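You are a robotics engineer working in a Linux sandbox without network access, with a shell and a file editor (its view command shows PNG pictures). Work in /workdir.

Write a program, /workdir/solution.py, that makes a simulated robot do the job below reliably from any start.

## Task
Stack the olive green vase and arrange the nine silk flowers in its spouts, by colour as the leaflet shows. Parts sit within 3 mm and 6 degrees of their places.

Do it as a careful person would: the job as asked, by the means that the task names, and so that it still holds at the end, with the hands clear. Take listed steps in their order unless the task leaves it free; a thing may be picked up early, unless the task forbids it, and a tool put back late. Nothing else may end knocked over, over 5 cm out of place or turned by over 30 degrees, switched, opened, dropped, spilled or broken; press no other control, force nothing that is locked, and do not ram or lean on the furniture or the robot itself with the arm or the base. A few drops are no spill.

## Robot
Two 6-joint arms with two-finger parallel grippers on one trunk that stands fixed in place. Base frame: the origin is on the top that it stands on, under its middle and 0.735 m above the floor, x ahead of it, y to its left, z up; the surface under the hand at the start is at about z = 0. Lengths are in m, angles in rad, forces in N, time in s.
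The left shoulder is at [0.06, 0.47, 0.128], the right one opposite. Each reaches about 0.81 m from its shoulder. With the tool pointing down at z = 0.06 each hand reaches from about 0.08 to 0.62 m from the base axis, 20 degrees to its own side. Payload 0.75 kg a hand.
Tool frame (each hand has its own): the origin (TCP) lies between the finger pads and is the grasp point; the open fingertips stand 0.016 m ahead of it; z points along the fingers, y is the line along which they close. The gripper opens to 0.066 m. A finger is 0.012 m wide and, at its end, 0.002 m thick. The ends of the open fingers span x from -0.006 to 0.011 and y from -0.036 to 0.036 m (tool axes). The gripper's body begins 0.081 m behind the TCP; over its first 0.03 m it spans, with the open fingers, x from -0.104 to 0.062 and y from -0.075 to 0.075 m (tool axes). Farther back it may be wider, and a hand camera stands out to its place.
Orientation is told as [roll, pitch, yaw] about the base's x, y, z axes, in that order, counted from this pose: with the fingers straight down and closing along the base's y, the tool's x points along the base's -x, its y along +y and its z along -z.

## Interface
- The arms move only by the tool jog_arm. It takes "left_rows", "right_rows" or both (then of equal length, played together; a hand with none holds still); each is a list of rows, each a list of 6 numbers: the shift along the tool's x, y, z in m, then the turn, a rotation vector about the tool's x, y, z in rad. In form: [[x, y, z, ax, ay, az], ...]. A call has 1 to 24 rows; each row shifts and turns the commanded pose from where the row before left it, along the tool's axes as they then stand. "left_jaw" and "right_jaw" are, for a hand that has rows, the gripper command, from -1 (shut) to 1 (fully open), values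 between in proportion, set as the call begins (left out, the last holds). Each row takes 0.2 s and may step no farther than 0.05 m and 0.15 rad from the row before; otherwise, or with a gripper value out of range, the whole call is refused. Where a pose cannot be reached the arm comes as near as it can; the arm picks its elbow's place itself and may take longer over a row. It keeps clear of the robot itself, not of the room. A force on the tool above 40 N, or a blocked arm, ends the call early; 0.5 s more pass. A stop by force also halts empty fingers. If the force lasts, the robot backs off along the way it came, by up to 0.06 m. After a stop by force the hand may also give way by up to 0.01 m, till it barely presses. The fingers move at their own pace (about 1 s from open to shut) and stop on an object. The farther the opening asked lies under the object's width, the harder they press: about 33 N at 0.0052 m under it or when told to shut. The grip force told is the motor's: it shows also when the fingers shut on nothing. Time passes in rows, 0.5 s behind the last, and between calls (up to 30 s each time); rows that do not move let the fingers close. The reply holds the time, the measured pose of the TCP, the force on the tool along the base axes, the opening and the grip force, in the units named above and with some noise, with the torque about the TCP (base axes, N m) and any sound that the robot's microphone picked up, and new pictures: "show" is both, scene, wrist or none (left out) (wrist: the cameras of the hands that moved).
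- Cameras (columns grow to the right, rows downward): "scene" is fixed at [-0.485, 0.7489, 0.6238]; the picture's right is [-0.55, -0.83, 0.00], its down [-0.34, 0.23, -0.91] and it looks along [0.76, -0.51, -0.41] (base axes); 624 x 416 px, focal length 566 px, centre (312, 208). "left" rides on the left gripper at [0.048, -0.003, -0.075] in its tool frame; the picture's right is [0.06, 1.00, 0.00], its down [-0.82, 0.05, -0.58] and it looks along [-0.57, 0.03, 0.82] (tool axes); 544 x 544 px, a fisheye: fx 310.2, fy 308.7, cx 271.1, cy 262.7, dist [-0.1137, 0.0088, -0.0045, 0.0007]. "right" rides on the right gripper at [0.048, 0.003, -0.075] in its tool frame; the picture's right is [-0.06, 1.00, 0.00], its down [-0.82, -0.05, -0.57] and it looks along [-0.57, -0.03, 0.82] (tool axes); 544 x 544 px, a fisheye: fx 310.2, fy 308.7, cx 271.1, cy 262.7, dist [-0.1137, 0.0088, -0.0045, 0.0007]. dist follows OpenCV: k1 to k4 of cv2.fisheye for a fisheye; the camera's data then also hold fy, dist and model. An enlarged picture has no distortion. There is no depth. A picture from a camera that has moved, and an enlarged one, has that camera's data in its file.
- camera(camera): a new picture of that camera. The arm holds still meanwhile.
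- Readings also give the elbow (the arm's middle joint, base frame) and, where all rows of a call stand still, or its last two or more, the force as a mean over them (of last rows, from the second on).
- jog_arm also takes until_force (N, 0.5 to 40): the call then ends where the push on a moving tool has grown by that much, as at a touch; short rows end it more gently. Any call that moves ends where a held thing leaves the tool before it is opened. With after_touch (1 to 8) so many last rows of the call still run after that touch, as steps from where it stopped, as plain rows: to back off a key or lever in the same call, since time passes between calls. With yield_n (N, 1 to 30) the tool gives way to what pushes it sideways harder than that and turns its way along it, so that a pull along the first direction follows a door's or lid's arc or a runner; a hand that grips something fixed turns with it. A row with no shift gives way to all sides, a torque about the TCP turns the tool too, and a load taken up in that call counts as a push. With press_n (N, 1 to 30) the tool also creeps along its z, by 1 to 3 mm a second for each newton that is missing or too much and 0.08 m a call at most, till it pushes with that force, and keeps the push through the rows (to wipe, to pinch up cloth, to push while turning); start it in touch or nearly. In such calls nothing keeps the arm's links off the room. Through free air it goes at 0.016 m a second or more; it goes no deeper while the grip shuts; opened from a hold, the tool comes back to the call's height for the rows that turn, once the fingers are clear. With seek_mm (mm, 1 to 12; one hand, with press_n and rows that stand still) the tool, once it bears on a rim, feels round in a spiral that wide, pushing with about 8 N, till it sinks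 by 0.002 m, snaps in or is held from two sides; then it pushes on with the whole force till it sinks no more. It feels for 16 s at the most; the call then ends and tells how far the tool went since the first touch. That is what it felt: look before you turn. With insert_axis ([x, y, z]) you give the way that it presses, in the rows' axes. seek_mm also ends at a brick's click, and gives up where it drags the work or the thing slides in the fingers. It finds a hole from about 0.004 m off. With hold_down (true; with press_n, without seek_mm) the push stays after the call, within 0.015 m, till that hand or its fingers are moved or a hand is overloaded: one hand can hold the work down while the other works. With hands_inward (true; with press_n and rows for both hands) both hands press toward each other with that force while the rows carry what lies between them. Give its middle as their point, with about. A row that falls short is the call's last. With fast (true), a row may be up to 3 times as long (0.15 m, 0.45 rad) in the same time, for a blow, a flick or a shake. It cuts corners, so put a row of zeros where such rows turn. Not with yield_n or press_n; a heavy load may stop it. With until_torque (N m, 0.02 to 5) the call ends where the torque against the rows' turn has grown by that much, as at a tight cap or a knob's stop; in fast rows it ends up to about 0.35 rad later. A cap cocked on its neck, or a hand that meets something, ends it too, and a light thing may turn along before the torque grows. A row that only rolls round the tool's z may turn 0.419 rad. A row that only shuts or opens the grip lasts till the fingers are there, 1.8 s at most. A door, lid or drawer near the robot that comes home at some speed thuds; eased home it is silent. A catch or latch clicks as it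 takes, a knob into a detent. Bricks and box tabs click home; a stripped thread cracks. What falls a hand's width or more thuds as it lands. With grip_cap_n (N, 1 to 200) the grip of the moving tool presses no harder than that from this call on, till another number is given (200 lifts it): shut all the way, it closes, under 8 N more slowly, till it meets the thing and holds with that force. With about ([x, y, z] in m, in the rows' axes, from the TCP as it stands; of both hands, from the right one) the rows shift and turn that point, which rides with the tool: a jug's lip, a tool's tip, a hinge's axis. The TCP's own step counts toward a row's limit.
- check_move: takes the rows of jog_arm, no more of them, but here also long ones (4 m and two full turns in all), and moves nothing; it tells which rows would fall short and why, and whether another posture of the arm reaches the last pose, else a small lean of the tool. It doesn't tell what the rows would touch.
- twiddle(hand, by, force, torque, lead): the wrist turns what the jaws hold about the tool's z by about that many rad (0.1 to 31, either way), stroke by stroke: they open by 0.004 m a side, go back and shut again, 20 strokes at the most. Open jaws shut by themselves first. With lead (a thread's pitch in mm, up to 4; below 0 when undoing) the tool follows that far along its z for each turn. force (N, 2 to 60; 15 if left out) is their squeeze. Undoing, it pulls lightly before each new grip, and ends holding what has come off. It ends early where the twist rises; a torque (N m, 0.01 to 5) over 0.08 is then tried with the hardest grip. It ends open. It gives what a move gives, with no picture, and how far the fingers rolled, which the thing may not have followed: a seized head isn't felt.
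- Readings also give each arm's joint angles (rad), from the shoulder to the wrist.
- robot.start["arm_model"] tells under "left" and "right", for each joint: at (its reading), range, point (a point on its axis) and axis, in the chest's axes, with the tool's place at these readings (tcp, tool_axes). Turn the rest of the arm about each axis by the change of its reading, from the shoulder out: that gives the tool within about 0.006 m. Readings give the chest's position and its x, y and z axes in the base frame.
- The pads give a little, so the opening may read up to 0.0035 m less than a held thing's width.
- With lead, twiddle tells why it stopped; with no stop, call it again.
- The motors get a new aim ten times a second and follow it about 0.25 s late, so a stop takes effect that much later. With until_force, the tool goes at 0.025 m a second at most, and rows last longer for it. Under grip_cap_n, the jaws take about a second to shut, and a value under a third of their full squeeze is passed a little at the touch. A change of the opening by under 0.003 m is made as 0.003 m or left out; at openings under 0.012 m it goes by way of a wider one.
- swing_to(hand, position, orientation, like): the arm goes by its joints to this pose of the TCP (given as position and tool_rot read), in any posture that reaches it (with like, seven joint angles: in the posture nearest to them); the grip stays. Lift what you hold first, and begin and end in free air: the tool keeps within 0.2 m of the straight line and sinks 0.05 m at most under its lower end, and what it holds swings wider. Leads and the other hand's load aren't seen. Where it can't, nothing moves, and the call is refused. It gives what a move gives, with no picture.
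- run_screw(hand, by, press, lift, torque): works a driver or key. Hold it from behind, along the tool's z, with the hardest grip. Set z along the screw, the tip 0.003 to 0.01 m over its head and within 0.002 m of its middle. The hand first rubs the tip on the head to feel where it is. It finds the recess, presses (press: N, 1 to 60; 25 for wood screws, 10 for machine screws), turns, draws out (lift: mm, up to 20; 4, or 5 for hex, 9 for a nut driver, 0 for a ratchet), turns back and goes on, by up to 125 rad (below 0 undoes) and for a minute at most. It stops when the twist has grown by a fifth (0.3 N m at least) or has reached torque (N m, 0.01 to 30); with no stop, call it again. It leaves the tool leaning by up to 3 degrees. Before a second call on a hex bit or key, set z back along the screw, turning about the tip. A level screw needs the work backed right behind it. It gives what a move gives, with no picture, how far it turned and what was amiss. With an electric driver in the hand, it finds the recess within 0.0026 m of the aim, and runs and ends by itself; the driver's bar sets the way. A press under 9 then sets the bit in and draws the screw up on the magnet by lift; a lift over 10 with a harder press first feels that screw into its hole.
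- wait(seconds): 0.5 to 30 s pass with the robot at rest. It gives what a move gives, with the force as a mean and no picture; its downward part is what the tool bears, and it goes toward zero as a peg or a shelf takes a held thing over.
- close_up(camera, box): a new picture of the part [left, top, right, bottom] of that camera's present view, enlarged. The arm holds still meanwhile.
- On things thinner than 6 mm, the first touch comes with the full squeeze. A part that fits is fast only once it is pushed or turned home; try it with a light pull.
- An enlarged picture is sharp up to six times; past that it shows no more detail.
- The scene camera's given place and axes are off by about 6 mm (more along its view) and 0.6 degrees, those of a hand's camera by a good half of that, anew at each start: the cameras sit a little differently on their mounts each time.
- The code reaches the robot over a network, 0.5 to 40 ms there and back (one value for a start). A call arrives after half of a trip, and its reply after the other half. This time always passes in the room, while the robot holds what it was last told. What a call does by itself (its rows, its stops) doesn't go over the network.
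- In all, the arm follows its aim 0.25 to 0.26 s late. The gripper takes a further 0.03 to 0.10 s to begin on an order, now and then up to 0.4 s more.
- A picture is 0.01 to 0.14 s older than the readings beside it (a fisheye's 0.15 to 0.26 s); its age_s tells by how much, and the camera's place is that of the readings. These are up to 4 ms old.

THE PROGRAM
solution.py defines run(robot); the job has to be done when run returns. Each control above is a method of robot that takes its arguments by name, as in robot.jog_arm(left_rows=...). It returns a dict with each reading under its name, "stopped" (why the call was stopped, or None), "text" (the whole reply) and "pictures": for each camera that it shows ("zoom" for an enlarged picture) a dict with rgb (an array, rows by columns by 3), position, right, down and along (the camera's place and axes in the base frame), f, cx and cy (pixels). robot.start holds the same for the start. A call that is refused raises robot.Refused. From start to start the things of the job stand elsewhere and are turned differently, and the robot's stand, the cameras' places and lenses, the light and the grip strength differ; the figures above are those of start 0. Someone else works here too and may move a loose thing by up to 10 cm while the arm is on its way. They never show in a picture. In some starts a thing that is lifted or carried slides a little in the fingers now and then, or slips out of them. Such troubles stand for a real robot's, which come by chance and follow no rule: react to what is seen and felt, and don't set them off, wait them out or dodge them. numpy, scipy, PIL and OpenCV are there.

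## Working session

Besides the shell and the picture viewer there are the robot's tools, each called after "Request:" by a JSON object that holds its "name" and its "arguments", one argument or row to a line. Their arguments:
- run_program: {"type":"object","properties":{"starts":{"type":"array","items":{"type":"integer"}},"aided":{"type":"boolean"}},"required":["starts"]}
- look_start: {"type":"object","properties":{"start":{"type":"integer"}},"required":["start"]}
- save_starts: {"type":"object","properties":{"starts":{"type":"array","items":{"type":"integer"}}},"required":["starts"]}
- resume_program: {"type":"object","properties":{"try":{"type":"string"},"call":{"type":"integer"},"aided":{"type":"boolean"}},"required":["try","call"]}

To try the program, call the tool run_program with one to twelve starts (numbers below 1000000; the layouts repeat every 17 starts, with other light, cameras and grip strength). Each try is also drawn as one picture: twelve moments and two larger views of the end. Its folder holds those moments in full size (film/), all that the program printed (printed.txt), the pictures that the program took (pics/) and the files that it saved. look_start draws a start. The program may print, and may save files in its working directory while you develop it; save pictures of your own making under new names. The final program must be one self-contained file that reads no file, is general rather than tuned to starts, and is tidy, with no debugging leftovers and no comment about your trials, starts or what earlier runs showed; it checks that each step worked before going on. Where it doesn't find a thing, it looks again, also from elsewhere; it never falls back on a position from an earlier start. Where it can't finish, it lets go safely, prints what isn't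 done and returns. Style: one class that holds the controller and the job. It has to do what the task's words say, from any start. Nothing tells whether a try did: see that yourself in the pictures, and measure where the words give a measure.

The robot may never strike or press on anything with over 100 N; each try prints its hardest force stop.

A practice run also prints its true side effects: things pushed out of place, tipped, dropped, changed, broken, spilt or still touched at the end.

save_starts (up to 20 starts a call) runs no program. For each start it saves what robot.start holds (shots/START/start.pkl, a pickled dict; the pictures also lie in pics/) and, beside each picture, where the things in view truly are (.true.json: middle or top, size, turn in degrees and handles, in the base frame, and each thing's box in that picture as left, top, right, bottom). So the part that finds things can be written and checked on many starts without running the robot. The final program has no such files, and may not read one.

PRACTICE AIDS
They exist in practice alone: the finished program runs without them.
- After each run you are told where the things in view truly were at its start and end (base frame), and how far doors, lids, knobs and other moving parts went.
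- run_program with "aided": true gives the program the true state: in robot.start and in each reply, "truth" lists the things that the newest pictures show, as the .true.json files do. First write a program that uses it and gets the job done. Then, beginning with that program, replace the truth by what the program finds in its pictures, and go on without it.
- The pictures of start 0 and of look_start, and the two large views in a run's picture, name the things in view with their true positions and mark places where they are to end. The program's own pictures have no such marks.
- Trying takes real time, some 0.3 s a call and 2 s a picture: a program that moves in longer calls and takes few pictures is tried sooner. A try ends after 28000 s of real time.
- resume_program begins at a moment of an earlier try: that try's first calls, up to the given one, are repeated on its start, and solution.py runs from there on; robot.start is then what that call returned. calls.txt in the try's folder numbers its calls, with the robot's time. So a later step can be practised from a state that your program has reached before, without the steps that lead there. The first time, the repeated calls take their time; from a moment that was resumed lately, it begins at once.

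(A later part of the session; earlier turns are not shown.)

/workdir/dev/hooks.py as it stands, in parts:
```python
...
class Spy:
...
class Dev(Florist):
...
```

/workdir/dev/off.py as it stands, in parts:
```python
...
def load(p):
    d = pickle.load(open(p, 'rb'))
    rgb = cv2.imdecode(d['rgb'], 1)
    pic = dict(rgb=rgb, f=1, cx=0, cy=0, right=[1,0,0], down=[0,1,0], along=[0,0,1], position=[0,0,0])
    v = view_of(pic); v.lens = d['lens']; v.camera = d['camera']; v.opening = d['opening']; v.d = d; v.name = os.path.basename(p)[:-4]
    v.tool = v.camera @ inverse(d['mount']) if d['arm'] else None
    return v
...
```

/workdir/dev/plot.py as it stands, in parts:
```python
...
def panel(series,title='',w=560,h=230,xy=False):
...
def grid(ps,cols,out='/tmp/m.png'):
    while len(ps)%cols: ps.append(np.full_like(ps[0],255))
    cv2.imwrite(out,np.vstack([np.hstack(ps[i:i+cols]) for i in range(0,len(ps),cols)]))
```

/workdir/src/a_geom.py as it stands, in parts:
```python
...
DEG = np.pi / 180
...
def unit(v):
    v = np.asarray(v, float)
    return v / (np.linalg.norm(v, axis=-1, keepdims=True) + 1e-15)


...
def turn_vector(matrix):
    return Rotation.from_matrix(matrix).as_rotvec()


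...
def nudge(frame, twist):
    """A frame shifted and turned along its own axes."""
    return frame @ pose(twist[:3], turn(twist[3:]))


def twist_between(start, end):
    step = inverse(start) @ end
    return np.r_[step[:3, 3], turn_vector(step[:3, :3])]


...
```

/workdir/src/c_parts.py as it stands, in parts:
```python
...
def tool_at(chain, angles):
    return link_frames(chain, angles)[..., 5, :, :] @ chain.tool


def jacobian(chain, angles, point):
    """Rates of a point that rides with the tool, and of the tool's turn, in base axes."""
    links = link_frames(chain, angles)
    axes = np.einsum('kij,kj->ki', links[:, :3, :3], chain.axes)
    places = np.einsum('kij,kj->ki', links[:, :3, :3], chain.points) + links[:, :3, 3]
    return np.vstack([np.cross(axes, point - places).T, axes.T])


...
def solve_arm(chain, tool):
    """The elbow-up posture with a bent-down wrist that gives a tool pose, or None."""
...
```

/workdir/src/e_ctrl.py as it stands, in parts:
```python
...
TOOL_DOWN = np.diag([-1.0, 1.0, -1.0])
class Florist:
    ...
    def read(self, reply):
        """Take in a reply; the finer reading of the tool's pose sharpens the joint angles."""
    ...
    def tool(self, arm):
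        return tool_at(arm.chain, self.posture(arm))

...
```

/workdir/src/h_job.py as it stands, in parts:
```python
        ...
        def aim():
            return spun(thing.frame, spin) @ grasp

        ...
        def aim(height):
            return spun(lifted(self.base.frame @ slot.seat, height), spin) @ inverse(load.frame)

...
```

```bash
cd /workdir && cat src/g_plan.py src/h_job.py dev/hooks.py dev/t2.py dev/t3.py dev/off.py dev/plot.py mk.sh
```

```text
    # ------------------------------------------------------------ planning

    def make_slots(self):
        """The places to fill, in the base's frame and in the leaflet's steps.

        The base's marigolds go by the diagonals as seen from the robot: yellow far left and
        near right, orange far right and near left.
        """
        tier = lifted(BASE_SOCKET, -TIER.depth)
        neck = lifted(tier @ TIER_SOCKET, -NECK.depth)
        places = [(2, BASE_SOCKET, TIER, None), (3, tier @ TIER_SOCKET, NECK, None),
                  (4, neck @ NECK_MOUTH, FLOWER, 'orange')]
        places += [(5, tier @ mouth, FLOWER, 'white') for mouth in TIER_MOUTHS]
        for mouth in BASE_MOUTHS:
            ahead, left, _ = self.base.frame[:3, :3] @ mouth[:3, 3]
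            places.append((6, mouth, FLOWER, 'yellow' if ahead * left > 0 else 'orange'))
        return [Record(step=step, seat=lifted(mouth, -part.depth), part=part, colour=colour,
                       thing=None) for step, mouth, part, colour in places]

    def settle(self, frame):
        """Take the base to stand at a pose, and with it all that sits in it."""
        self.base.frame = frame
        for slot in self.slots:
            if slot.thing:
                slot.thing.frame = frame @ slot.seat

    def worth(self, arm, tools, obstacles, opening):
        """How good a row of tool poses is, by the room around the arm and the ease of its joints."""
        postures = [solve_arm(arm.chain, tool) for tool in tools]
        if any(posture is None for posture in postures) or np.ptp(postures, axis=0).max() > 1:
            return -np.inf
        ease = self.ease(arm, postures)
        gap = self.clearance(arm, postures, obstacles, opening).min() if ease > 0 else 0
        if gap < 2 * MM:
            return -np.inf
        twist = np.abs(np.array(postures)[:, [3, 5]]).max(0).sum()
        return np.log(min(gap, 22 * MM) / (22 * MM)) + min(ease, 0.4) * 2.5 - 0.12 * twist

    def spins(self, arm, part, frame, grasp, obstacles):
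        """The turns about a part's axis at which it can be taken from a pose or set there.

        Gives (worth, degrees) pairs, the best first.
        """
        within = carry(inverse(frame), obstacles[:, :3])
        obstacles = obstacles[(length(within[:, :2]) > 8 * MM) | (within[:, 2] > 60 * MM)]
        options = []
        for spin in part.spins:
            tool = spun(frame, spin) @ grasp
            tools = [tool, lifted(tool, -part.approach),
                     shifted(tool, frame[:3, 2] * (part.lift + 15 * MM))]
            options.append((self.worth(arm, tools, obstacles, part.opening), spin))
        return sorted((option for option in options if option[0] > -np.inf), reverse=True)

    def spins_to_take(self, arm, thing, grasp):
        return self.spins(arm, thing.part, thing.frame, grasp, self.obstacles(arm, [thing], False))

    def spins_to_set(self, arm, slot, grasp, ahead=False):
        """Turns for a slot; looking ahead, all other slots up to its step count as filled."""
        balls = [balls_at(self.base.frame @ other.seat, other.part) for other in self.slots
                 if ahead and other is not slot and other.step <= slot.step and not other.thing]
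        obstacles = np.vstack([self.obstacles(arm, [slot.thing], False)] + balls)
        return self.spins(arm, slot.part, self.base.frame @ slot.seat, grasp, obstacles)

    def choose(self, step):
        """The next slot of a step, with the thing, the arm and the grasp for it, or None.

        Things are shared out among all open slots of their kind, and the hardest goes first.
        """
        choices = []
        for part, colour in {slot.colour: (slot.part, slot.colour) for slot in self.slots
                             if slot.step == step and not slot.thing}.values():
            slots = [slot for slot in self.slots
                     if not slot.thing and slot.part is part and slot.colour == colour]
            things = [thing for thing in self.things()
                      if not thing.slot and thing.part is part and thing.colour == colour]
            ways = [(arm, grasp) for arm in self.arms for grasp in part.grasps]
            takes = [[max(self.spins_to_take(arm, thing, grasp), default=[-99])[0]
                      for arm, grasp in ways] for thing in things]
            sets = [[max(self.spins_to_set(arm, slot, grasp, ahead=True), default=[-99])[0]
                     for arm, grasp in ways] for slot in slots]
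            worths = np.array(sets)[:, None] + np.reshape(takes, (-1, len(ways)))
            for i, j in zip(*linear_sum_assignment(-worths.max(2))):
                if slots[i].step == step and worths[i, j].max() > -50:
                    choices.append((worths[i, j].max(), slots[i], things[j],
                                    *ways[worths[i, j].argmax()]))
        return min(choices, key=lambda choice: choice[0])[1:] if choices else None

    # ------------------------------------------------------------ taking a thing

    def locate(self, arm, thing, slack):
        """Look at a thing where it is laid out and put its pose right; slack is in mm."""
        body = thing.part.standing
        view = self.look(arm, carry(thing.frame, body.points[body.points[:, 2] < 0.1]),
                         margin=12 + 5 * slack)
        turns = (0, -8, 8) if slack > 3 else (0,)
        fit = best_fit(view, body, self.turned(thing.frame, turns),
                       stiffness_of(slack, slack, slack, 1, 1, 5, pivot=thing.part.middle),
                       self.screens(view, [thing]), reach=3 * slack * MM)
        if not fit or fit.match < 0.6:
            raise self.Setback(f'the {thing.part.name} is not where it was')
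        self.relocate(thing, fit.place)

    def take(self, arm, thing, grasp):
        """Grasp a thing and lift it clear of its holder."""
        part = thing.part
        spin = self.spins_to_take(arm, thing, grasp)[0][1]

        def aim():
            return spun(thing.frame, spin) @ grasp

        self.make_room(arm)
        self.travel(arm, lifted(aim(), -part.approach), part.opening)
        self.locate(arm, thing, 6)
        self.glide(arm, lifted(aim(), -part.approach + 10 * MM), point=PAD)
        self.locate(arm, thing, 2)
        for _ in range(3):
            self.glide(arm, aim(), point=PAD, within=0.7 * MM)
            self.locate(arm, thing, 1.5)
            if length(carry(self.tool(arm), PAD) - carry(aim(), PAD)) < 1.3 * MM:
                break
        held = inverse(self.tool(arm)) @ spun(thing.frame, spin)
        self.set_jaws(arm, 0.0, rows=6, grip_cap_n=GRIP)
        arm.load = Record(thing=thing, part=part, frame=held, pivot=carry(grasp, PAD)[2])
        self.glide(arm, shifted(self.tool(arm), thing.frame[:3, 2] * part.lift))
        self.fit_load(self.look(arm, self.load_points(arm)), 2)

    # ------------------------------------------------------------ setting it in

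    def load_points(self, arm):
        points = arm.load.part.shape.points
        return carry(self.tool(arm) @ arm.load.frame, points[points[:, 2] < 0.095])

    def fit_load(self, view, slack):
        """Put right how the load sits between the fingers."""
        load, tool = view.arm.load, view.camera @ inverse(view.arm.mount)
        fit = best_fit(view, load.part.shape, [tool @ load.frame],
                       stiffness_of(slack / 2, slack / 2, slack, slack / 2, slack, slack,
                                    pivot=load.pivot),
                       self.screens(view, [load.thing]), reach=2 * slack * MM)
        if not fit or fit.match < 0.55:
            raise self.Setback(f'the {load.part.name} is not in the hand as it was')
        load.frame = inverse(tool) @ fit.place

    def fit_vase(self, view, slot, slack):
        """Put right where the vase stands, as this view shows it."""
        stacked = [other for other in self.slots if other.thing and other.part is not FLOWER]
        body = shape(BASE.pieces + sum((placed(other.seat, other.part.pieces) for other in stacked), []))
        screens = self.screens(view, [self.base] + [other.thing for other in stacked])
        fit = best_fit(view, body, [self.base.frame],
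                       stiffness_of(slack, slack, slack, slack / 3, slack / 3, slack / 2,
                                    pivot=slot.seat[2, 3] + slot.part.depth),
                       screens, reach=3 * slack * MM)
        if not fit or fit.match < 0.55:
            raise self.Setback('the vase is not where it was')
        self.settle(fit.place)

    def sight(self, arm, slot, slack, around, with_load=True):
        """Look at the load and its slot; gives the load's pose in the frame of its seat."""
        mouth = carry(self.base.frame @ slot.seat, UP * slot.part.depth)
        corners = mouth + around * np.vstack([np.eye(3), -np.eye(3)])
        view = self.look(arm, np.vstack([corners, self.load_points(arm)]))
        self.fit_vase(view, slot, slack)
        if with_load:
            self.fit_load(view, 1)
        return inverse(self.base.frame @ slot.seat) @ self.tool(arm) @ arm.load.frame

    def set_in(self, arm, slot, grasp):
        part, load = slot.part, arm.load
        spin = self.spins_to_set(arm, slot, grasp)[0][1]

        def aim(height):
            return spun(lifted(self.base.frame @ slot.seat, height), spin) @ inverse(load.frame)

        self.travel(arm, aim(part.depth + 28 * MM))
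        self.sight(arm, slot, 6, 70 * MM)
        for _ in range(5):
            self.glide(arm, aim(part.depth + 5 * MM), point=load.frame[:3, 3], within=0.5 * MM)
            if length(self.sight(arm, slot, 2, 40 * MM)[:2, 3]) < 0.8 * MM:
                break
        return aim


# ======== development hooks (not part of the final program)
import pickle, time, os
np.set_printoptions(precision=1, suppress=True, linewidth=220)
LOG = open('log.txt', 'w')
T0 = time.time()
CALLS = [0]
VIEWS = []
SENDS = []
def log(*a):
    print('%4d %4.0fs' % (CALLS[0], time.time() - T0), *a, file=LOG, flush=True)
class Spy:
    def __init__(s, r): s._r = r; s.start = r.start; s.Refused = r.Refused; s.last = r.start; s.truth = None
    def __getattr__(s, n):
        f = getattr(s._r, n)
        def call(**k):
            CALLS[0] += 1
            r = f(**k)
            if 'time' in r: s.last = r
            if r.get('truth'): s.truth = r['truth']
            if r.get('stopped'): log('STOPPED', n, r['stopped'])
            return r
        return call
_track = track
def track(view, body, frame, stiffness, screens=(), search=0, **k):
    fit = _track(view, body, frame, stiffness, screens, search, **k)
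    if hasattr(view, 'fits'): view.fits.append((body, frame, fit.frame, fit.match, fit.count, screens, stiffness))
    return fit
def flush_views():
    os.makedirs('v', exist_ok=True)
    for v in VIEWS:
        im = (255 * (v.rgb[..., ::-1] / 255.) ** 0.7).astype(np.uint8).copy()
        best = {}
        for f in v.fits:
            key = (len(f[0].points), tuple(np.round(f[2][:3, 3] / 0.05)))
            if key not in best or f[3] > best[key][3]: best[key] = f
        for k, (body, f0, f1, m, n, screens, _) in enumerate(best.values()):
            e = outline(v.lens, body, f1, screens, 3)
            px, _ = on_picture(v.lens, e, f1)
            for p, g in zip(px, e.green): im[int(round(p[1])), int(round(p[0]))] = (255, 0, 255) if g else (255, 255, 0)
            if len(px): cv2.putText(im, '%.2f' % m, tuple(np.clip(px.mean(0), 12, 500).astype(int)), 0, 0.45, (0, 255, 255), 1)
        cv2.putText(im, '%d %s' % (v.call, v.arm.name if v.arm else 'scene'), (4, 14), 0, 0.5, (0, 255, 255), 1)
        cv2.imwrite('v/%04d.jpg' % v.call, im, [cv2.IMWRITE_JPEG_QUALITY, 92])
        pickle.dump(dict(rgb=cv2.imencode('.png', v.rgb)[1], lens=v.lens, camera=v.camera, opening=v.opening, arm=v.arm and v.arm.name, mount=v.arm and v.arm.mount,
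                         fits=[(len(f[0].points),) + f[1:5] + f[6:] for f in v.fits]), open('v/%04d.pkl' % v.call, 'wb'))
    VIEWS.clear()
class Dev(Florist):
    def look(self, *a, **k):
        flush_views()
        v = super().look(*a, **k); v.fits = []; v.call = CALLS[0]; VIEWS.append(v)
        return v
    def follow(self, arm, postures, **k):
        q0 = self.posture(arm)
        super().follow(arm, postures, **k)
        e = twist_between(tool_at(arm.chain, postures[-1]), self.tool(arm))
        log('  move', arm.name[0], len(postures), 'd%.0f' % (length(tool_at(arm.chain, q0)[:3, 3] - self.tool(arm)[:3, 3]) * 1e3), 'err', e[:3] * 1e3, 'dq', (postures[-1] - q0) * 1e3, 'qerr', (self.posture(arm) - postures[-1]) * 1e3, 'F', self.robot.last[arm.name + '_wrist_force'], 'o%.1f' % (arm.opening * 1e3))
    def send(self, arm, commands, *a, **k):
        try: super().send(arm, commands, *a, **k)
        finally:
            L = self.robot.last
            SENDS.append(dict(call=CALLS[0], arm=arm.name, command=arm.command.copy(), angles=arm.angles.copy(), F=L[arm.name + '_wrist_force'], M=L[arm.name + '_torque'], commands=np.array(commands), play=np.copy(arm.play), chain=arm.chain, t=L['time']))
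            pickle.dump(SENDS, open('sends.pkl', 'wb'))
    def sight(self, *a, **k):
        r = super().sight(*a, **k); log('  SIGHT', show(r), 'load', show(a[0].load.frame), 'lean %.1f' % (np.arccos(-a[0].load.frame[2, 2]) / DEG), last_matches(), truth(self)); return r
    def locate(self, arm, thing, *a):
        try: super().locate(arm, thing, *a)
        finally: log('  LOCATE', show(thing.frame), last_matches())
    def fit_load(self, view, *a):
        try: super().fit_load(view, *a)
        finally:
            L = view.arm.load; p = carry(L.frame, UP * L.pivot)
            log('  LOAD pad', (p - PAD) * 1e3, 'lean %.1f side %.1f' % (np.arccos(-L.frame[2, 2]) / DEG, L.frame[1, 2] / DEG), last_matches(1))
    def checkpoint(self):
        p = Pk(open('ck%d.pkl' % CALLS[0], 'wb')); p.dump({k: v for k, v in self.__dict__.items() if k != 'robot'}); log('CHECKPOINT')
PARTS = dict(BASE=BASE, TIER=TIER, NECK=NECK, FLOWER=FLOWER, FH=FLOWER_HOLDER, NH=NECK_HOLDER)
class Pk(pickle.Pickler):
    def persistent_id(s, o): return next((k for k, v in PARTS.items() if v is o), None)
class Up(pickle.Unpickler):
    def persistent_load(s, k): return PARTS[k]
def resume(robot, run, call):
    f = Dev.__new__(Dev); f.robot = Spy(robot); f.__dict__.update(Up(open('/workdir/runs/%s/ck%d.pkl' % (run, call), 'rb')).load()); CALLS[0] = call
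    return f
def last_matches(n=3):
    return ' '.join('%.2f/%d' % f[3:5] for f in VIEWS[-1].fits[-n:]) if VIEWS else ''
TRUTH0 = {}
def truth(f):
    t = f.robot.truth
    if not t: return ''
    t = t['things'] if isinstance(t, dict) else t
    return ' | '.join('%s %s y%.0f t%s' % (x['name'][-5:], (np.array(x['centre']) * 1e3).round().astype(int).tolist(), x['yaw'], x.get('tilt')) for x in t
                      if x['name'] not in ('leaflet', 'flower kit board') and np.hypot(x['centre'][0] - .252, x['centre'][1] + .028) < 0.15)
def show(f):
    return '%s yaw %.1f tilt %.1f' % ((f[:3, 3] * 1e3).round(1), yaw_of(f) / DEG, np.arccos(min(1, f[2, 2])) / DEG)
def run(robot):
    f = Dev(Spy(robot))
    try:
        f.calibrate()
        for a in f.arms: log('CAL', a.name, a.offset / DEG, a.mount[:3, 3] * 1e3, round(a.mount_match, 2))
        f.survey()
        for t in f.things(): log('THING', t.part.name, t.colour, show(t.frame))
        f.slots = f.make_slots()
        f.checkpoint()
        slot, thing, arm, grasp = f.choose(6)
        f.take(arm, thing, grasp)
        f.checkpoint()
        aim = f.set_in(arm, slot, grasp)
        f.checkpoint()
        for h in (25, 15, 5):
            f.glide(arm, aim(h * MM), point=arm.load.frame[:3, 3], within=0.7 * MM)
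            f.sight(arm, slot, 1.5, 40 * MM, False)
        f.checkpoint()
        f.set_jaws(arm, 28 * MM, rows=4)
        f.glide(arm, lifted(f.tool(arm), -45 * MM))
        arm.load = None
        f.look(arm); log(truth(f))
    finally:
        flush_views()
def run(robot):
    f = Dev(Spy(robot))
    f.make_room(f.arms[1])
    arm = f.arms[1]
    Q = np.array([43, -20, 115, 95, 42, -92]) * DEG
    T = tool_at(arm.chain, Q)
    like = np.zeros(7); like[arm.chain.real] = Q
    r = f.robot.swing_to(hand=arm.name, position=T[:3, 3].tolist(), orientation=Rotation.from_matrix(T[:3, :3] @ TOOL_DOWN).as_euler('xyz').tolist(), like=like.tolist())
    f.read(r); arm.command = Q.copy(); arm.aim = T
    D = []
    def go(d, rows=1):
        f.send(arm, list(np.linspace(arm.command, Q + np.array(d) * 1e-3, rows + 1)[1:]))
        D.append((np.array(d), (arm.angles - Q) * 1e3, (np.array(f.robot.last['right_joint angles'])[arm.chain.real] - Q) * 1e3, twist_between(arm.aim, f.tool(arm)) * 1e3))
    for k in range(40): go([0, 0, 2 * k, 0, 0, 0])
    for k in range(40): go([0, 0, 78 - 2 * k, 0, 0, 0])
    for k in range(30): go([2 * k, 2 * k, 2 * k, 2 * k, 2 * k, 2 * k])
    for k in range(30): go([58 + 8 * k] * 6)
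    pickle.dump(D, open('D.pkl', 'wb'))
# offline harness
import glob, pickle, sys, os
src = ''.join(open(f).read() for f in sorted(glob.glob('/workdir/src/[a-y]_*.py')))
exec(compile(src, 'all_src', 'exec'))
np.set_printoptions(precision=1, suppress=True, linewidth=200)
TRUE = [('white',.158,.269),('white',.251,.289),('white',.458,-.301),('white',.458,-.205),('yellow',.281,.198),('yellow',.362,-.229),('orange',.344,.309),('orange',.373,.218),('orange',.292,-.336)]
def load(p):
    d = pickle.load(open(p, 'rb'))
    rgb = cv2.imdecode(d['rgb'], 1)
    pic = dict(rgb=rgb, f=1, cx=0, cy=0, right=[1,0,0], down=[0,1,0], along=[0,0,1], position=[0,0,0])
    v = view_of(pic); v.lens = d['lens']; v.camera = d['camera']; v.opening = d['opening']; v.d = d; v.name = os.path.basename(p)[:-4]
    v.tool = v.camera @ inverse(d['mount']) if d['arm'] else None
    return v
def draw(v, items, scale=1, gamma=0.7):
    im = (255 * (v.rgb[..., ::-1] / 255.) ** gamma).astype(np.uint8)
    im = cv2.resize(im, None, fx=scale, fy=scale, interpolation=cv2.INTER_CUBIC)
    for body, frame, screens in items:
        e = outline(v.lens, body, frame, screens, 3)
        px, _ = on_picture(v.lens, e, frame)
        for p, g in zip((px + .5) * scale - .5, e.green): im[int(round(p[1])), int(round(p[0]))] = (255, 0, 255) if g else (255, 255, 0)
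    return im
import numpy as np, cv2
COL=[(200,0,0),(0,140,0),(0,0,220),(160,0,160),(0,140,160),(0,0,0),(120,120,120)]
def panel(series,title='',w=560,h=230,xy=False):
    im=np.full((h,w,3),255,np.uint8)
    S=[(np.asarray(s[0]),np.asarray(s[1])) if xy else (np.arange(len(s)),np.asarray(s)) for s in series]
    x0=min(s[0].min() for s in S);x1=max(s[0].max() for s in S);y0=min(s[1].min() for s in S);y1=max(s[1].max() for s in S)
    if y1==y0:y1+=1
    f=lambda x,y:np.c_[40+(x-x0)/(x1-x0)*(w-50),h-15-(y-y0)/(y1-y0)*(h-35)].astype(np.int32)
    if y0<0<y1: cv2.polylines(im,[f(np.array([x0,x1]),np.zeros(2))],False,(200,200,200))
    for k,(x,y) in enumerate(S):
        P=f(x,y);cv2.polylines(im,[P],False,COL[k%7],1,cv2.LINE_AA)
        for p in P: cv2.circle(im,tuple(map(int,p)),1,COL[k%7],-1)
    for t,p in [(title,(60,12)),('%.3g'%y1,(0,25)),('%.3g'%y0,(0,h-15)),('%.3g'%x0,(40,h-2)),('%.3g'%x1,(w-40,h-2))]: cv2.putText(im,t,p,0,0.4,(0,0,0),1,cv2.LINE_AA)
    return im
def grid(ps,cols,out='/tmp/m.png'):
    while len(ps)%cols: ps.append(np.full_like(ps[0],255))
    cv2.imwrite(out,np.vstack([np.hstack(ps[i:i+cols]) for i in range(0,len(ps),cols)]))
#!/bin/bash
# mk.sh [dev tail]: builds solution.py
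cd /workdir
if [ -n "$1" ]; then cat src/[a-y]_*.py dev/hooks.py dev/$1 > solution.py; else cat src/[a-z]_*.py > solution.py; fi
python3 -m py_compile solution.py && date
```

```bash
cd /workdir && cat > /tmp/p.py <<'E'
import pickle, numpy as np, sys
sys.path.insert(0,'/workdir/dev')
from plot import *
np.set_printoptions(precision=1, suppress=True, linewidth=200)
D=pickle.load(open('runs/014_start3/D.pkl','rb'))
d=np.array([x[0] for x in D]); a=np.array([x[1] for x in D]); r=np.array([x[2] for x in D]); t=np.array([x[3] for x in D])
ps=[panel([r[:,k]-d[:,k]],'j%d reading-cmd'%k) for k in range(6)]
ps+= [panel([t[:,k] for k in range(3)],'tool pos err'),panel([t[:,k] for k in range(3,6)],'tool rot err')]
grid(ps,2)
E
python3 /tmp/p.py; cat runs/014_start3/calls.txt | head -12 | cut -c1-400
```

```text
1 4.8 s jog_arm
2 7.5 s swing_to
3 8.2 s jog_arm
4 9.0 s jog_arm
5 9.8 s jog_arm
6 10.5 s jog_arm
7 11.3 s jog_arm
8 12.0 s jog_arm
9 12.8 s jog_arm
10 13.5 s jog_arm
11 14.3 s jog_arm
12 15.0 s jog_arm
```

View /tmp/m.png

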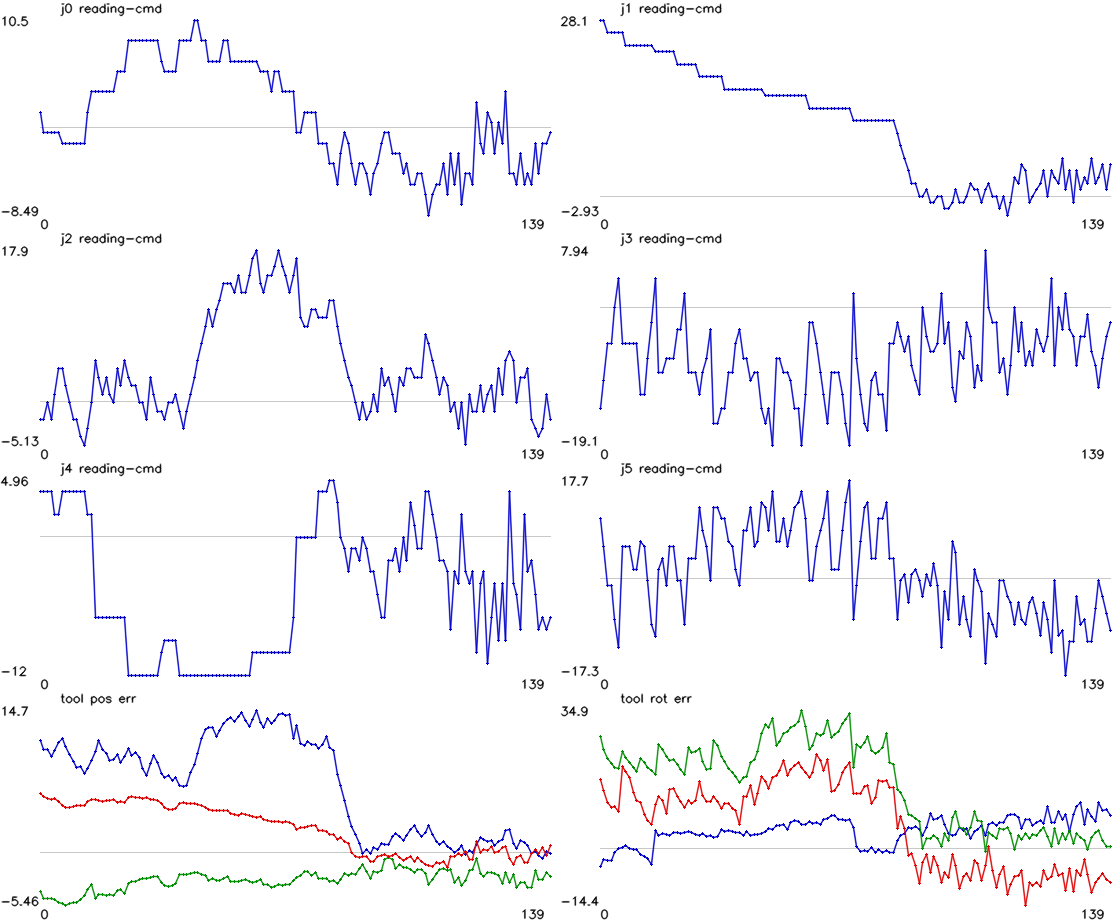

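```bash
cd /workdir && cat > /tmp/p.py <<'E'
exec(open('/workdir/dev/off.py').read())
D=pickle.load(open('runs/014_start3/D.pkl','rb'))
S=pickle.load(open('runs/014_start3/sends.pkl','rb'))
chain=S[-1]['chain']
Q = np.array([43, -20, 115, 95, 42, -92]) * DEG
d=np.array([x[0] for x in D]); a=np.array([x[1] for x in D])
np.set_printoptions(precision=1, suppress=True, linewidth=220)
for k in range(0,80):
    T=tool_at(chain,Q+d[k]*1e-3); A=tool_at(chain,Q+a[k]*1e-3)
    rpy=Rotation.from_matrix(T[:3,:3]@TOOL_DOWN).as_euler('xyz')
    if k<40: print(k,d[k,2],(a[k]-d[k]),' | down ',(a[79-k]-d[79-k]), np.round(rpy*1e3), np.round(T[:3,3]*1e3,1))
E
python3 /tmp/p.py
```

```text
0 0 [  2.7  27.3  -2.1 -13.9   3.3  11. ]  | down  [-3.  12.8 11.8 -5.8  5.3  3.2] [ 1505. -1482.   -25.] [262.7 -99.2 402.8]
1 2 [  0.7  27.4  -2.8 -10.    3.4   5.6]  | down  [ -1.2  12.9  10.6 -17.4   2.9  14.3] [ 1489. -1480.    -9.] [262.6 -99.2 401.9]
2 4 [ 0.2 26.8 -0.8 -5.3  4.3 -1.8]  | down  [ -1.4  13.2  10.  -12.5   3.7  10.6] [ 1474. -1479.     5.] [262.6 -99.3 401. ]
3 6 [-0.  26.7 -2.4 -5.3  4.4 -2. ]  | down  [ -1.   12.7   9.6 -12.    2.4  11.2] [ 1460. -1477.    20.] [262.6 -99.3 400.2]
4 8 [ 1.2 26.4  0.7 -0.3  1.5 -7.3]  | down  [ 2.1 13.1 10.9 -8.9  0.3  3.5] [ 1446. -1476.    34.] [262.5 -99.4 399.3]
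5 10 [  0.4  25.9   4.1   3.1   1.5 -13.1]  | down  [  1.8  13.   10.4 -10.6  -0.9   3.7] [ 1432. -1474.    47.] [262.5 -99.4 398.4]
6 12 [-0.8 25.1  3.4 -5.1  2.3  5.3]  | down  [  2.2  12.3   9.9 -17.1  -0.4  13.9] [ 1419. -1473.    61.] [262.4 -99.5 397.5]
7 14 [-1.8 24.7  2.  -5.2  2.6  5.3]  | down  [  1.8  12.2   9.3 -15.8  -0.2  13. ] [ 1406. -1471.    73.] [262.4 -99.5 396.6]
8 16 [-2.  24.5  0.3 -5.4  3.3  5.2]  | down  [  0.8  13.1  10.2 -12.    1.2   7.2] [ 1394. -1470.    86.] [262.3 -99.5 395.7]
9 18 [-1.8 24.5 -1.3 -5.   3.3  2.1]  | down  [ 0.8 12.7 16.5 -6.6  0.3 -0.7] [ 1382. -1468.    98.] [262.3 -99.6 394.8]
10 20 [-1.4 24.7 -2.9 -5.   3.   1.1]  | down  [ 3.7 12.8 15.5  2.2 -7.  -6.4] [ 1370. -1466.   109.] [262.2 -99.6 393.9]
11 22 [ -1.5  24.4  -4.3 -12.1   4.1   6.9]  | down  [  4.2  13.4  14.  -19.3 -10.1  18.1] [ 1359. -1465.   120.] [262.2 -99.7 393. ]
12 24 [ -0.7  23.9  -5.5 -12.2   3.7   5.1]  | down  [  4.6  13.6  14.7 -16.1 -10.3  13.9] [ 1348. -1463.   131.] [262.1 -99.7 392.1]
13 26 [ 2.1 23.5 -3.  -7.6  1.5 -1. ]  | down  [  4.1  13.8  16.2 -12.3  -9.9   8.6] [ 1337. -1461.   142.] [262.1 -99.8 391.2]
14 28 [ 3.4 24.  -0.  -2.2  2.  -8.3]  | down  [  5.   13.8  17.2  -8.1 -10.5   1.8] [ 1327. -1460.   152.] [262.  -99.9 390.3]
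15 30 [  4.6  23.5   4.    4.1  -7.3 -10.3]  | down  [  4.8  13.7  15.7  -8.6 -11.6   1.6] [ 1317. -1458.   162.] [261.9 -99.9 389.4]
16 32 [ 4.5 23.   3.2 -8.8 -6.3  2.4]  | down  [  4.4  13.9  14.7  -8.7 -11.1   2.1] [ 1307. -1457.   172.] [ 261.9 -100.   388.5]
17 34 [ 4.6 22.5  1.5 -9.5 -7.   3.4]  | down  [  5.2  13.8  14.  -15.8 -11.3  16.1] [ 1298. -1455.   181.] [ 261.8 -100.   387.6]
18 36 [ 4.2 22.8  1.1 -7.  -6.3 -1.8]  | down  [  5.2  14.   12.9 -12.1 -11.2  11.2] [ 1288. -1453.   190.] [ 261.7 -100.1  386.7]
19 38 [ 4.4 22.8 -0.5 -7.  -6.2  5.4]  | down  [  6.6  14.4  14.4  -8.6 -11.    9.8] [ 1279. -1451.   199.] [ 261.7 -100.1  385.8]
20 40 [ 4.7 22.8 -0.2 -7.  -7.5  5.4]  | down  [  6.5  14.8  18.2  -4.9 -10.9   5.9] [ 1271. -1450.   208.] [ 261.6 -100.2  385. ]
21 42 [ 5.6 21.1  3.2 -3.2 -8.1 -0.3]  | down  [  6.4  14.9  17.   -1.5 -10.8  -0.5] [ 1262. -1448.   216.] [ 261.6 -100.3  384.1]
22 44 [ 5.8 21.   1.5 -3.2 -8.2 -0.4]  | down  [  6.8  14.8  15.3  -1.6 -11.7  -0.6] [ 1254. -1446.   224.] [ 261.5 -100.3  383.2]
23 46 [ 4.6 21.8  4.   2.2 -6.8 -8.2]  | down  [  7.2  15.2  13.1 -12.7 -11.5  10.2] [ 1246. -1445.   232.] [ 261.4 -100.4  382.3]
24 48 [  9.3  20.8   2.9  -9.  -12.2   3.5]  | down  [  7.2  15.6  12.8 -18.7 -11.7  15.9] [ 1238. -1443.   240.] [ 261.3 -100.5  381.4]
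25 50 [  9.6  20.5   1.6  -9.  -12.4   3.9]  | down  [  6.9  14.8  13.9 -14.1 -12.   13.7] [ 1231. -1441.   247.] [ 261.3 -100.5  380.5]
26 52 [  9.4  20.5   2.4  -8.5 -11.5   3.6]  | down  [  7.   14.9  12.7 -13.8 -12.5  13.4] [ 1223. -1439.   255.] [ 261.2 -100.6  379.6]
27 54 [  9.7  20.    0.6 -12.1 -11.8  12.8]  | down  [  7.1  15.6  14.1 -10.4 -11.9   8.4] [ 1216. -1438.   262.] [ 261.1 -100.7  378.7]
28 56 [  9.7  19.3  -0.6  -9.3 -12.4   8.3]  | down  [  8.7  15.9  13.9  -8.7 -11.6   5.6] [ 1209. -1436.   269.] [ 261.  -100.7  377.8]
29 58 [  9.6  19.7  -1.8  -7.2 -11.6   5.9]  | down  [  8.6  15.9  12.9  -9.  -12.8  10.3] [ 1203. -1434.   275.] [ 261.  -100.8  376.9]
30 60 [  9.6  19.    2.8  -3.1 -11.4   0.1]  | down  [  8.   16.1  11.8  -7.  -12.1   6.9] [ 1196. -1432.   282.] [ 260.9 -100.9  376. ]
31 62 [  9.4  19.2   0.8 -16.  -11.1  12.5]  | down  [  8.   16.2  10.4  -7.  -12.2   6.5] [ 1189. -1430.   288.] [ 260.8 -101.   375.1]
32 64 [  9.5  18.8  -0.7 -16.1 -11.7  12.5]  | down  [  7.7  16.4   8.8 -19.1 -11.2  15.8] [ 1183. -1429.   295.] [ 260.7 -101.   374.3]
33 66 [  7.7  18.5  -2.  -14.1 -11.7  10.2]  | down  [  7.6  16.8  10.  -13.8 -11.2   8.2] [ 1177. -1427.   301.] [ 260.6 -101.1  373.4]
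34 68 [  5.4  18.4  -2.4 -13.6  -8.8  11.2]  | down  [  9.2  16.6   8.8 -15.9 -12.1  12.6] [ 1171. -1425.   307.] [ 260.6 -101.2  372.5]
35 70 [ 4.7 18.  -0.4 -9.1 -8.3  6.9]  | down  [  9.6  16.9   7.  -14.3 -12.1  13.6] [ 1165. -1423.   312.] [ 260.5 -101.3  371.6]
36 72 [ 4.9 17.5 -0.9 -8.6 -8.3  5.8]  | down  [ 10.2  16.9   5.   -9.2 -12.5   6.9] [ 1160. -1421.   318.] [ 260.4 -101.3  370.7]
37 74 [ 5.6 17.8  0.5 -5.1 -8.5  1.6]  | down  [ 10.2  17.    2.4  -8.9 -12.6   5.5] [ 1154. -1420.   324.] [ 260.3 -101.4  369.8]
38 76 [  9.6  17.   -0.7  -3.8 -12.5  -1.4]  | down  [  9.6  17.    0.4 -10.3 -11.9  12.6] [ 1149. -1418.   329.] [ 260.2 -101.5  368.9]
39 78 [  9.6  17.5  -2.3  -7.3 -11.8   9.1]  | down  [  9.8  16.6  -1.3  -7.1 -13.1   9. ] [ 1143. -1416.   334.] [ 260.1 -101.6  368. ]
```

```bash
cd /workdir && cat > /tmp/p.py <<'E'
exec(open('/workdir/dev/off.py').read())
D=pickle.load(open('runs/014_start3/D.pkl','rb'))
S=pickle.load(open('runs/014_start3/sends.pkl','rb'))
chain=S[-1]['chain']
Q = np.array([43, -20, 115, 95, 42, -92]) * DEG
d=np.array([x[0] for x in D])[:80]; a=np.array([x[1] for x in D])[:80]
T=tool_at(chain,Q+d*1e-3)
sig=((a-d)[:,3]-(a-d)[:,5])/2
sig[:40]-=sig[:40].mean(); sig[40:]-=sig[40:].mean()
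J=jacobian(chain,Q,T[0,:3,3]); Ji=np.linalg.inv(J); w=(Ji[3,3:]-Ji[5,3:])/2
def rq(x,s): return np.round(x/s)*s
def reps(R):
    for name,F in (('raw',np.eye(3)),('down',TOOL_DOWN),('dx',np.diag([1.,-1,-1])),('dz',np.diag([-1.,-1,1]))):
        r=Rotation.from_matrix(R@F)
        for s in (0.005,0.01,DEG/2,DEG,0.02):
            for seq in ('xyz','XYZ','zyz','zxy','yxz'):
                yield (name,seq,round(s,4)), (Rotation.from_euler(seq,rq(r.as_euler(seq),s))*r.inv()).as_rotvec()
            yield (name,'rv',round(s,4)), (Rotation.from_rotvec(rq(r.as_rotvec(),s))*r.inv()).as_rotvec()
            yield (name,'q',round(s,4)), (Rotation.from_quat(rq(r.as_quat(),s))*r.inv()).as_rotvec()
            if name=='raw':
                M=rq(R,s)
                for i,j in ((2,1),(2,0),(0,1),(0,2),(1,2),(1,0)):
                    u=unit(M[:,:,i]); v=unit(M[:,:,j]-u*(u*M[:,:,j]).sum(1)[:,None]); N=np.zeros_like(M); N[:,:,i]=u;N[:,:,j]=v
                    k=3-i-j; N[:,:,k]=np.cross(N[:,:,(k+1)%3],N[:,:,(k+2)%3])
                    yield (name,'gs%d%d'%(i,j),round(s,4)), Rotation.from_matrix(N@R.transpose(0,2,1)).as_rotvec()
rng=np.random.default_rng(0)
n=1500
dl=Rotation.from_rotvec(rng.uniform(-0.012,0.012,(n,3))).as_matrix(); dl[0]=np.eye(3)
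R=(dl[:,None]@T[None,:40,:3,:3]).reshape(-1,3,3)
s40=(sig[:40]+sig[40:][::-1])/2
print(np.corrcoef(sig[:40],sig[40:][::-1])[0,1])
out=[]
for key,e in reps(R):
    p=(e@w).reshape(n,40); p=p-p.mean(1,keepdims=True)
    c=p@s40/np.linalg.norm(p,axis=1)/np.linalg.norm(s40)
    b=c.argmax(); out.append((c[b],key,c[0],p[b].std()*1e3,turn_vector(dl[b])*1e3))
for o in sorted(out,key=lambda o:-o[0])[:15]: print(o)
print(s40.std())
E
time python3 /tmp/p.py 2>&1 | grep -v Warn | tail -20
```

```text
0.34584984926650525
(np.float64(0.6570142518327327), ('dx', 'rv', 0.01), np.float64(-0.19284234412506596), np.float64(5.517911291098904), array([-0.5,  1.2, -5. ]))
(np.float64(0.6400501544526161), ('raw', 'rv', 0.0175), np.float64(0.12382196937600361), np.float64(11.486790717311422), array([ 7.7, -9.2,  4.1]))
(np.float64(0.593846113065563), ('raw', 'rv', 0.01), np.float64(-0.06714768094562279), np.float64(6.163476091033629), array([ 2.3,  5.3, -8.5]))
(np.float64(0.5827558216697714), ('dx', 'rv', 0.0087), np.float64(-0.057429598488624674), np.float64(6.174172124857198), array([-11.3,   4. ,  -6.7]))
(np.float64(0.5675789066047409), ('down', 'rv', 0.0175), np.float64(-0.3207964737105917), np.float64(10.785810650997627), array([ 6.2, -8.5,  8.9]))
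(np.float64(0.5649622053176409), ('raw', 'q', 0.0175), np.float64(0.129722863803439), np.float64(16.1212595960198), array([-5. ,  2.2,  2.8]))
(np.float64(0.5649622053176409), ('dx', 'q', 0.0175), np.float64(0.12972286380343856), np.float64(16.121259596019826), array([-5. ,  2.2,  2.8]))
(np.float64(0.5649622053176405), ('dz', 'q', 0.0175), np.float64(0.12972286380343812), np.float64(16.12125959601981), array([-5. ,  2.2,  2.8]))
(np.float64(0.5649622053176404), ('down', 'q', 0.0175), np.float64(0.12972286380344), np.float64(16.12125959601979), array([-5. ,  2.2,  2.8]))
(np.float64(0.556617426773838), ('dz', 'yxz', 0.0087), np.float64(0.34500076993884093), np.float64(5.70344043205497), array([ -7.7,   6.6, -11.6]))
(np.float64(0.5566174267738347), ('dx', 'yxz', 0.0087), np.float64(0.34500076993885187), np.float64(5.703440432054991), array([ -7.7,   6.6, -11.6]))
(np.float64(0.5566174267738345), ('raw', 'yxz', 0.0087), np.float64(0.3450007699388527), np.float64(5.70344043205501), array([ -7.7,   6.6, -11.6]))
(np.float64(0.5566174267738336), ('down', 'yxz', 0.0087), np.float64(0.3450007699388654), np.float64(5.703440432054999), array([ -7.7,   6.6, -11.6]))
(np.float64(0.5387038631360318), ('dz', 'zxy', 0.02), np.float64(0.24062708804034014), np.float64(5.1727983279856), array([ 4.9,  3.3, -4. ]))
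(np.float64(0.533510976001863), ('down', 'zxy', 0.005), np.float64(0.24431638053759036), np.float64(1.487878607517417), array([ 6.2, -8.5,  8.9]))
4.263193562557203
real	0m16.963s
user	0m16.987s
sys	0m0.119s
```

```bash
cd /workdir && cat > dev/t3.py <<'E'
def run(robot):
    f = Dev(Spy(robot))
    arm = f.arms[1]
    D = []
    def go(row):
        r = f.robot.jog_arm(right_rows=[list(map(float, row))]); f.read(r)
        arm.aim = nudge(arm.aim, np.array(row, float))
        D.append((arm.aim.copy(), solve_arm(arm.chain, arm.aim), arm.angles.copy(), f.tool(arm)))
    for axis in (5, 4, 3):
        for k in range(36): go(np.eye(6)[axis] * 0.0015)
    for axis in (0, 1):
        for k in range(30): go(np.eye(6)[axis] * 0.0007)
    pickle.dump(D, open('D.pkl', 'wb'))
E
./mk.sh t3.py
```

```text
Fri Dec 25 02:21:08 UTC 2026
```

Request:
{"name": "run_program", "arguments": {
  "starts": [3]
}}

```text
start 3: the program ran to its end; ended at 127 s after 168 calls; force stops 0; side effects: none; picture: runs/015_start3/film.png
truly, at the start (base frame, m): vase tier middle [0.186, 0.137, 0.057], turned -78.0 degrees; vase neck middle [0.254, -0.206, 0.047], turned -78.0 degrees; silk marigold middle [0.344, 0.309, 0.067], turned -78.0 degrees; silk marigold middle [0.362, -0.229, 0.067], turned -78.0 degrees; silk marigold middle [0.292, -0.336, 0.067], turned -78.0 degrees; silk marigold middle [0.281, 0.198, 0.067], turned -78.0 degrees; silk daisy middle [0.458, -0.301, 0.067], turned -78.0 degrees; silk daisy middle [0.158, 0.269, 0.067], turned -78.0 degrees; silk daisy middle [0.251, 0.289, 0.067], turned -78.0 degrees; silk daisy middle [0.458, -0.205, 0.067], turned -78.0 degrees; silk marigold middle [0.373, 0.218, 0.067], turned -78.0 degrees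; spouted vase middle [0.252, -0.028, 0.059], turned -78.0 degrees; flower kit board middle [0.335, -0.01, 0.02], turned -78.0 degrees; leaflet middle [0.566, 0.431, 0.133], turned -84.0 degrees
truly, at the end (base frame, m): vase tier middle [0.186, 0.137, 0.057], turned -78.0 degrees; vase neck middle [0.254, -0.206, 0.047], turned -78.0 degrees; silk marigold middle [0.344, 0.309, 0.067], turned -78.0 degrees; silk marigold middle [0.362, -0.229, 0.067], turned -78.0 degrees; silk marigold middle [0.292, -0.336, 0.067], turned -78.0 degrees; silk marigold middle [0.281, 0.198, 0.067], turned -78.0 degrees; silk daisy middle [0.458, -0.301, 0.067], turned -78.0 degrees; silk daisy middle [0.158, 0.269, 0.067], turned -78.0 degrees; silk daisy middle [0.251, 0.289, 0.067], turned -78.0 degrees; silk daisy middle [0.458, -0.205, 0.067], turned -78.0 degrees; silk marigold middle [0.373, 0.218, 0.067], turned -78.0 degrees; spouted vase middle [0.252, -0.028, 0.059], turned -78.0 degrees; flower kit board middle [0.335, -0.01, 0.02], turned -78.0 degrees; leaflet middle [0.566, 0.431, 0.133], turned -84.0 degrees
```

```bash
cd /workdir && cat > /tmp/p.py <<'E'
exec(open('/workdir/dev/off.py').read()); sys.path.insert(0,'/workdir/dev')
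from plot import *
D=pickle.load(open('runs/015_start3/D.pkl','rb'))
A=np.array([x[0] for x in D]); c=np.array([x[1] for x in D]); q=np.array([x[2] for x in D]); T=np.array([x[3] for x in D])
ps=[panel([(q-c)[:,k]*1e3],'j%d q-c'%k,h=170) for k in range(6)]
t=np.array([twist_between(a,b) for a,b in zip(A,T)])*1e3
ps+= [panel([t[:,k] for k in range(3)],'tool pos err',h=170),panel([t[:,k] for k in range(3,6)],'tool rot err',h=170)]
grid(ps,2)
E
python3 /tmp/p.py
```

```text
(no output)
```

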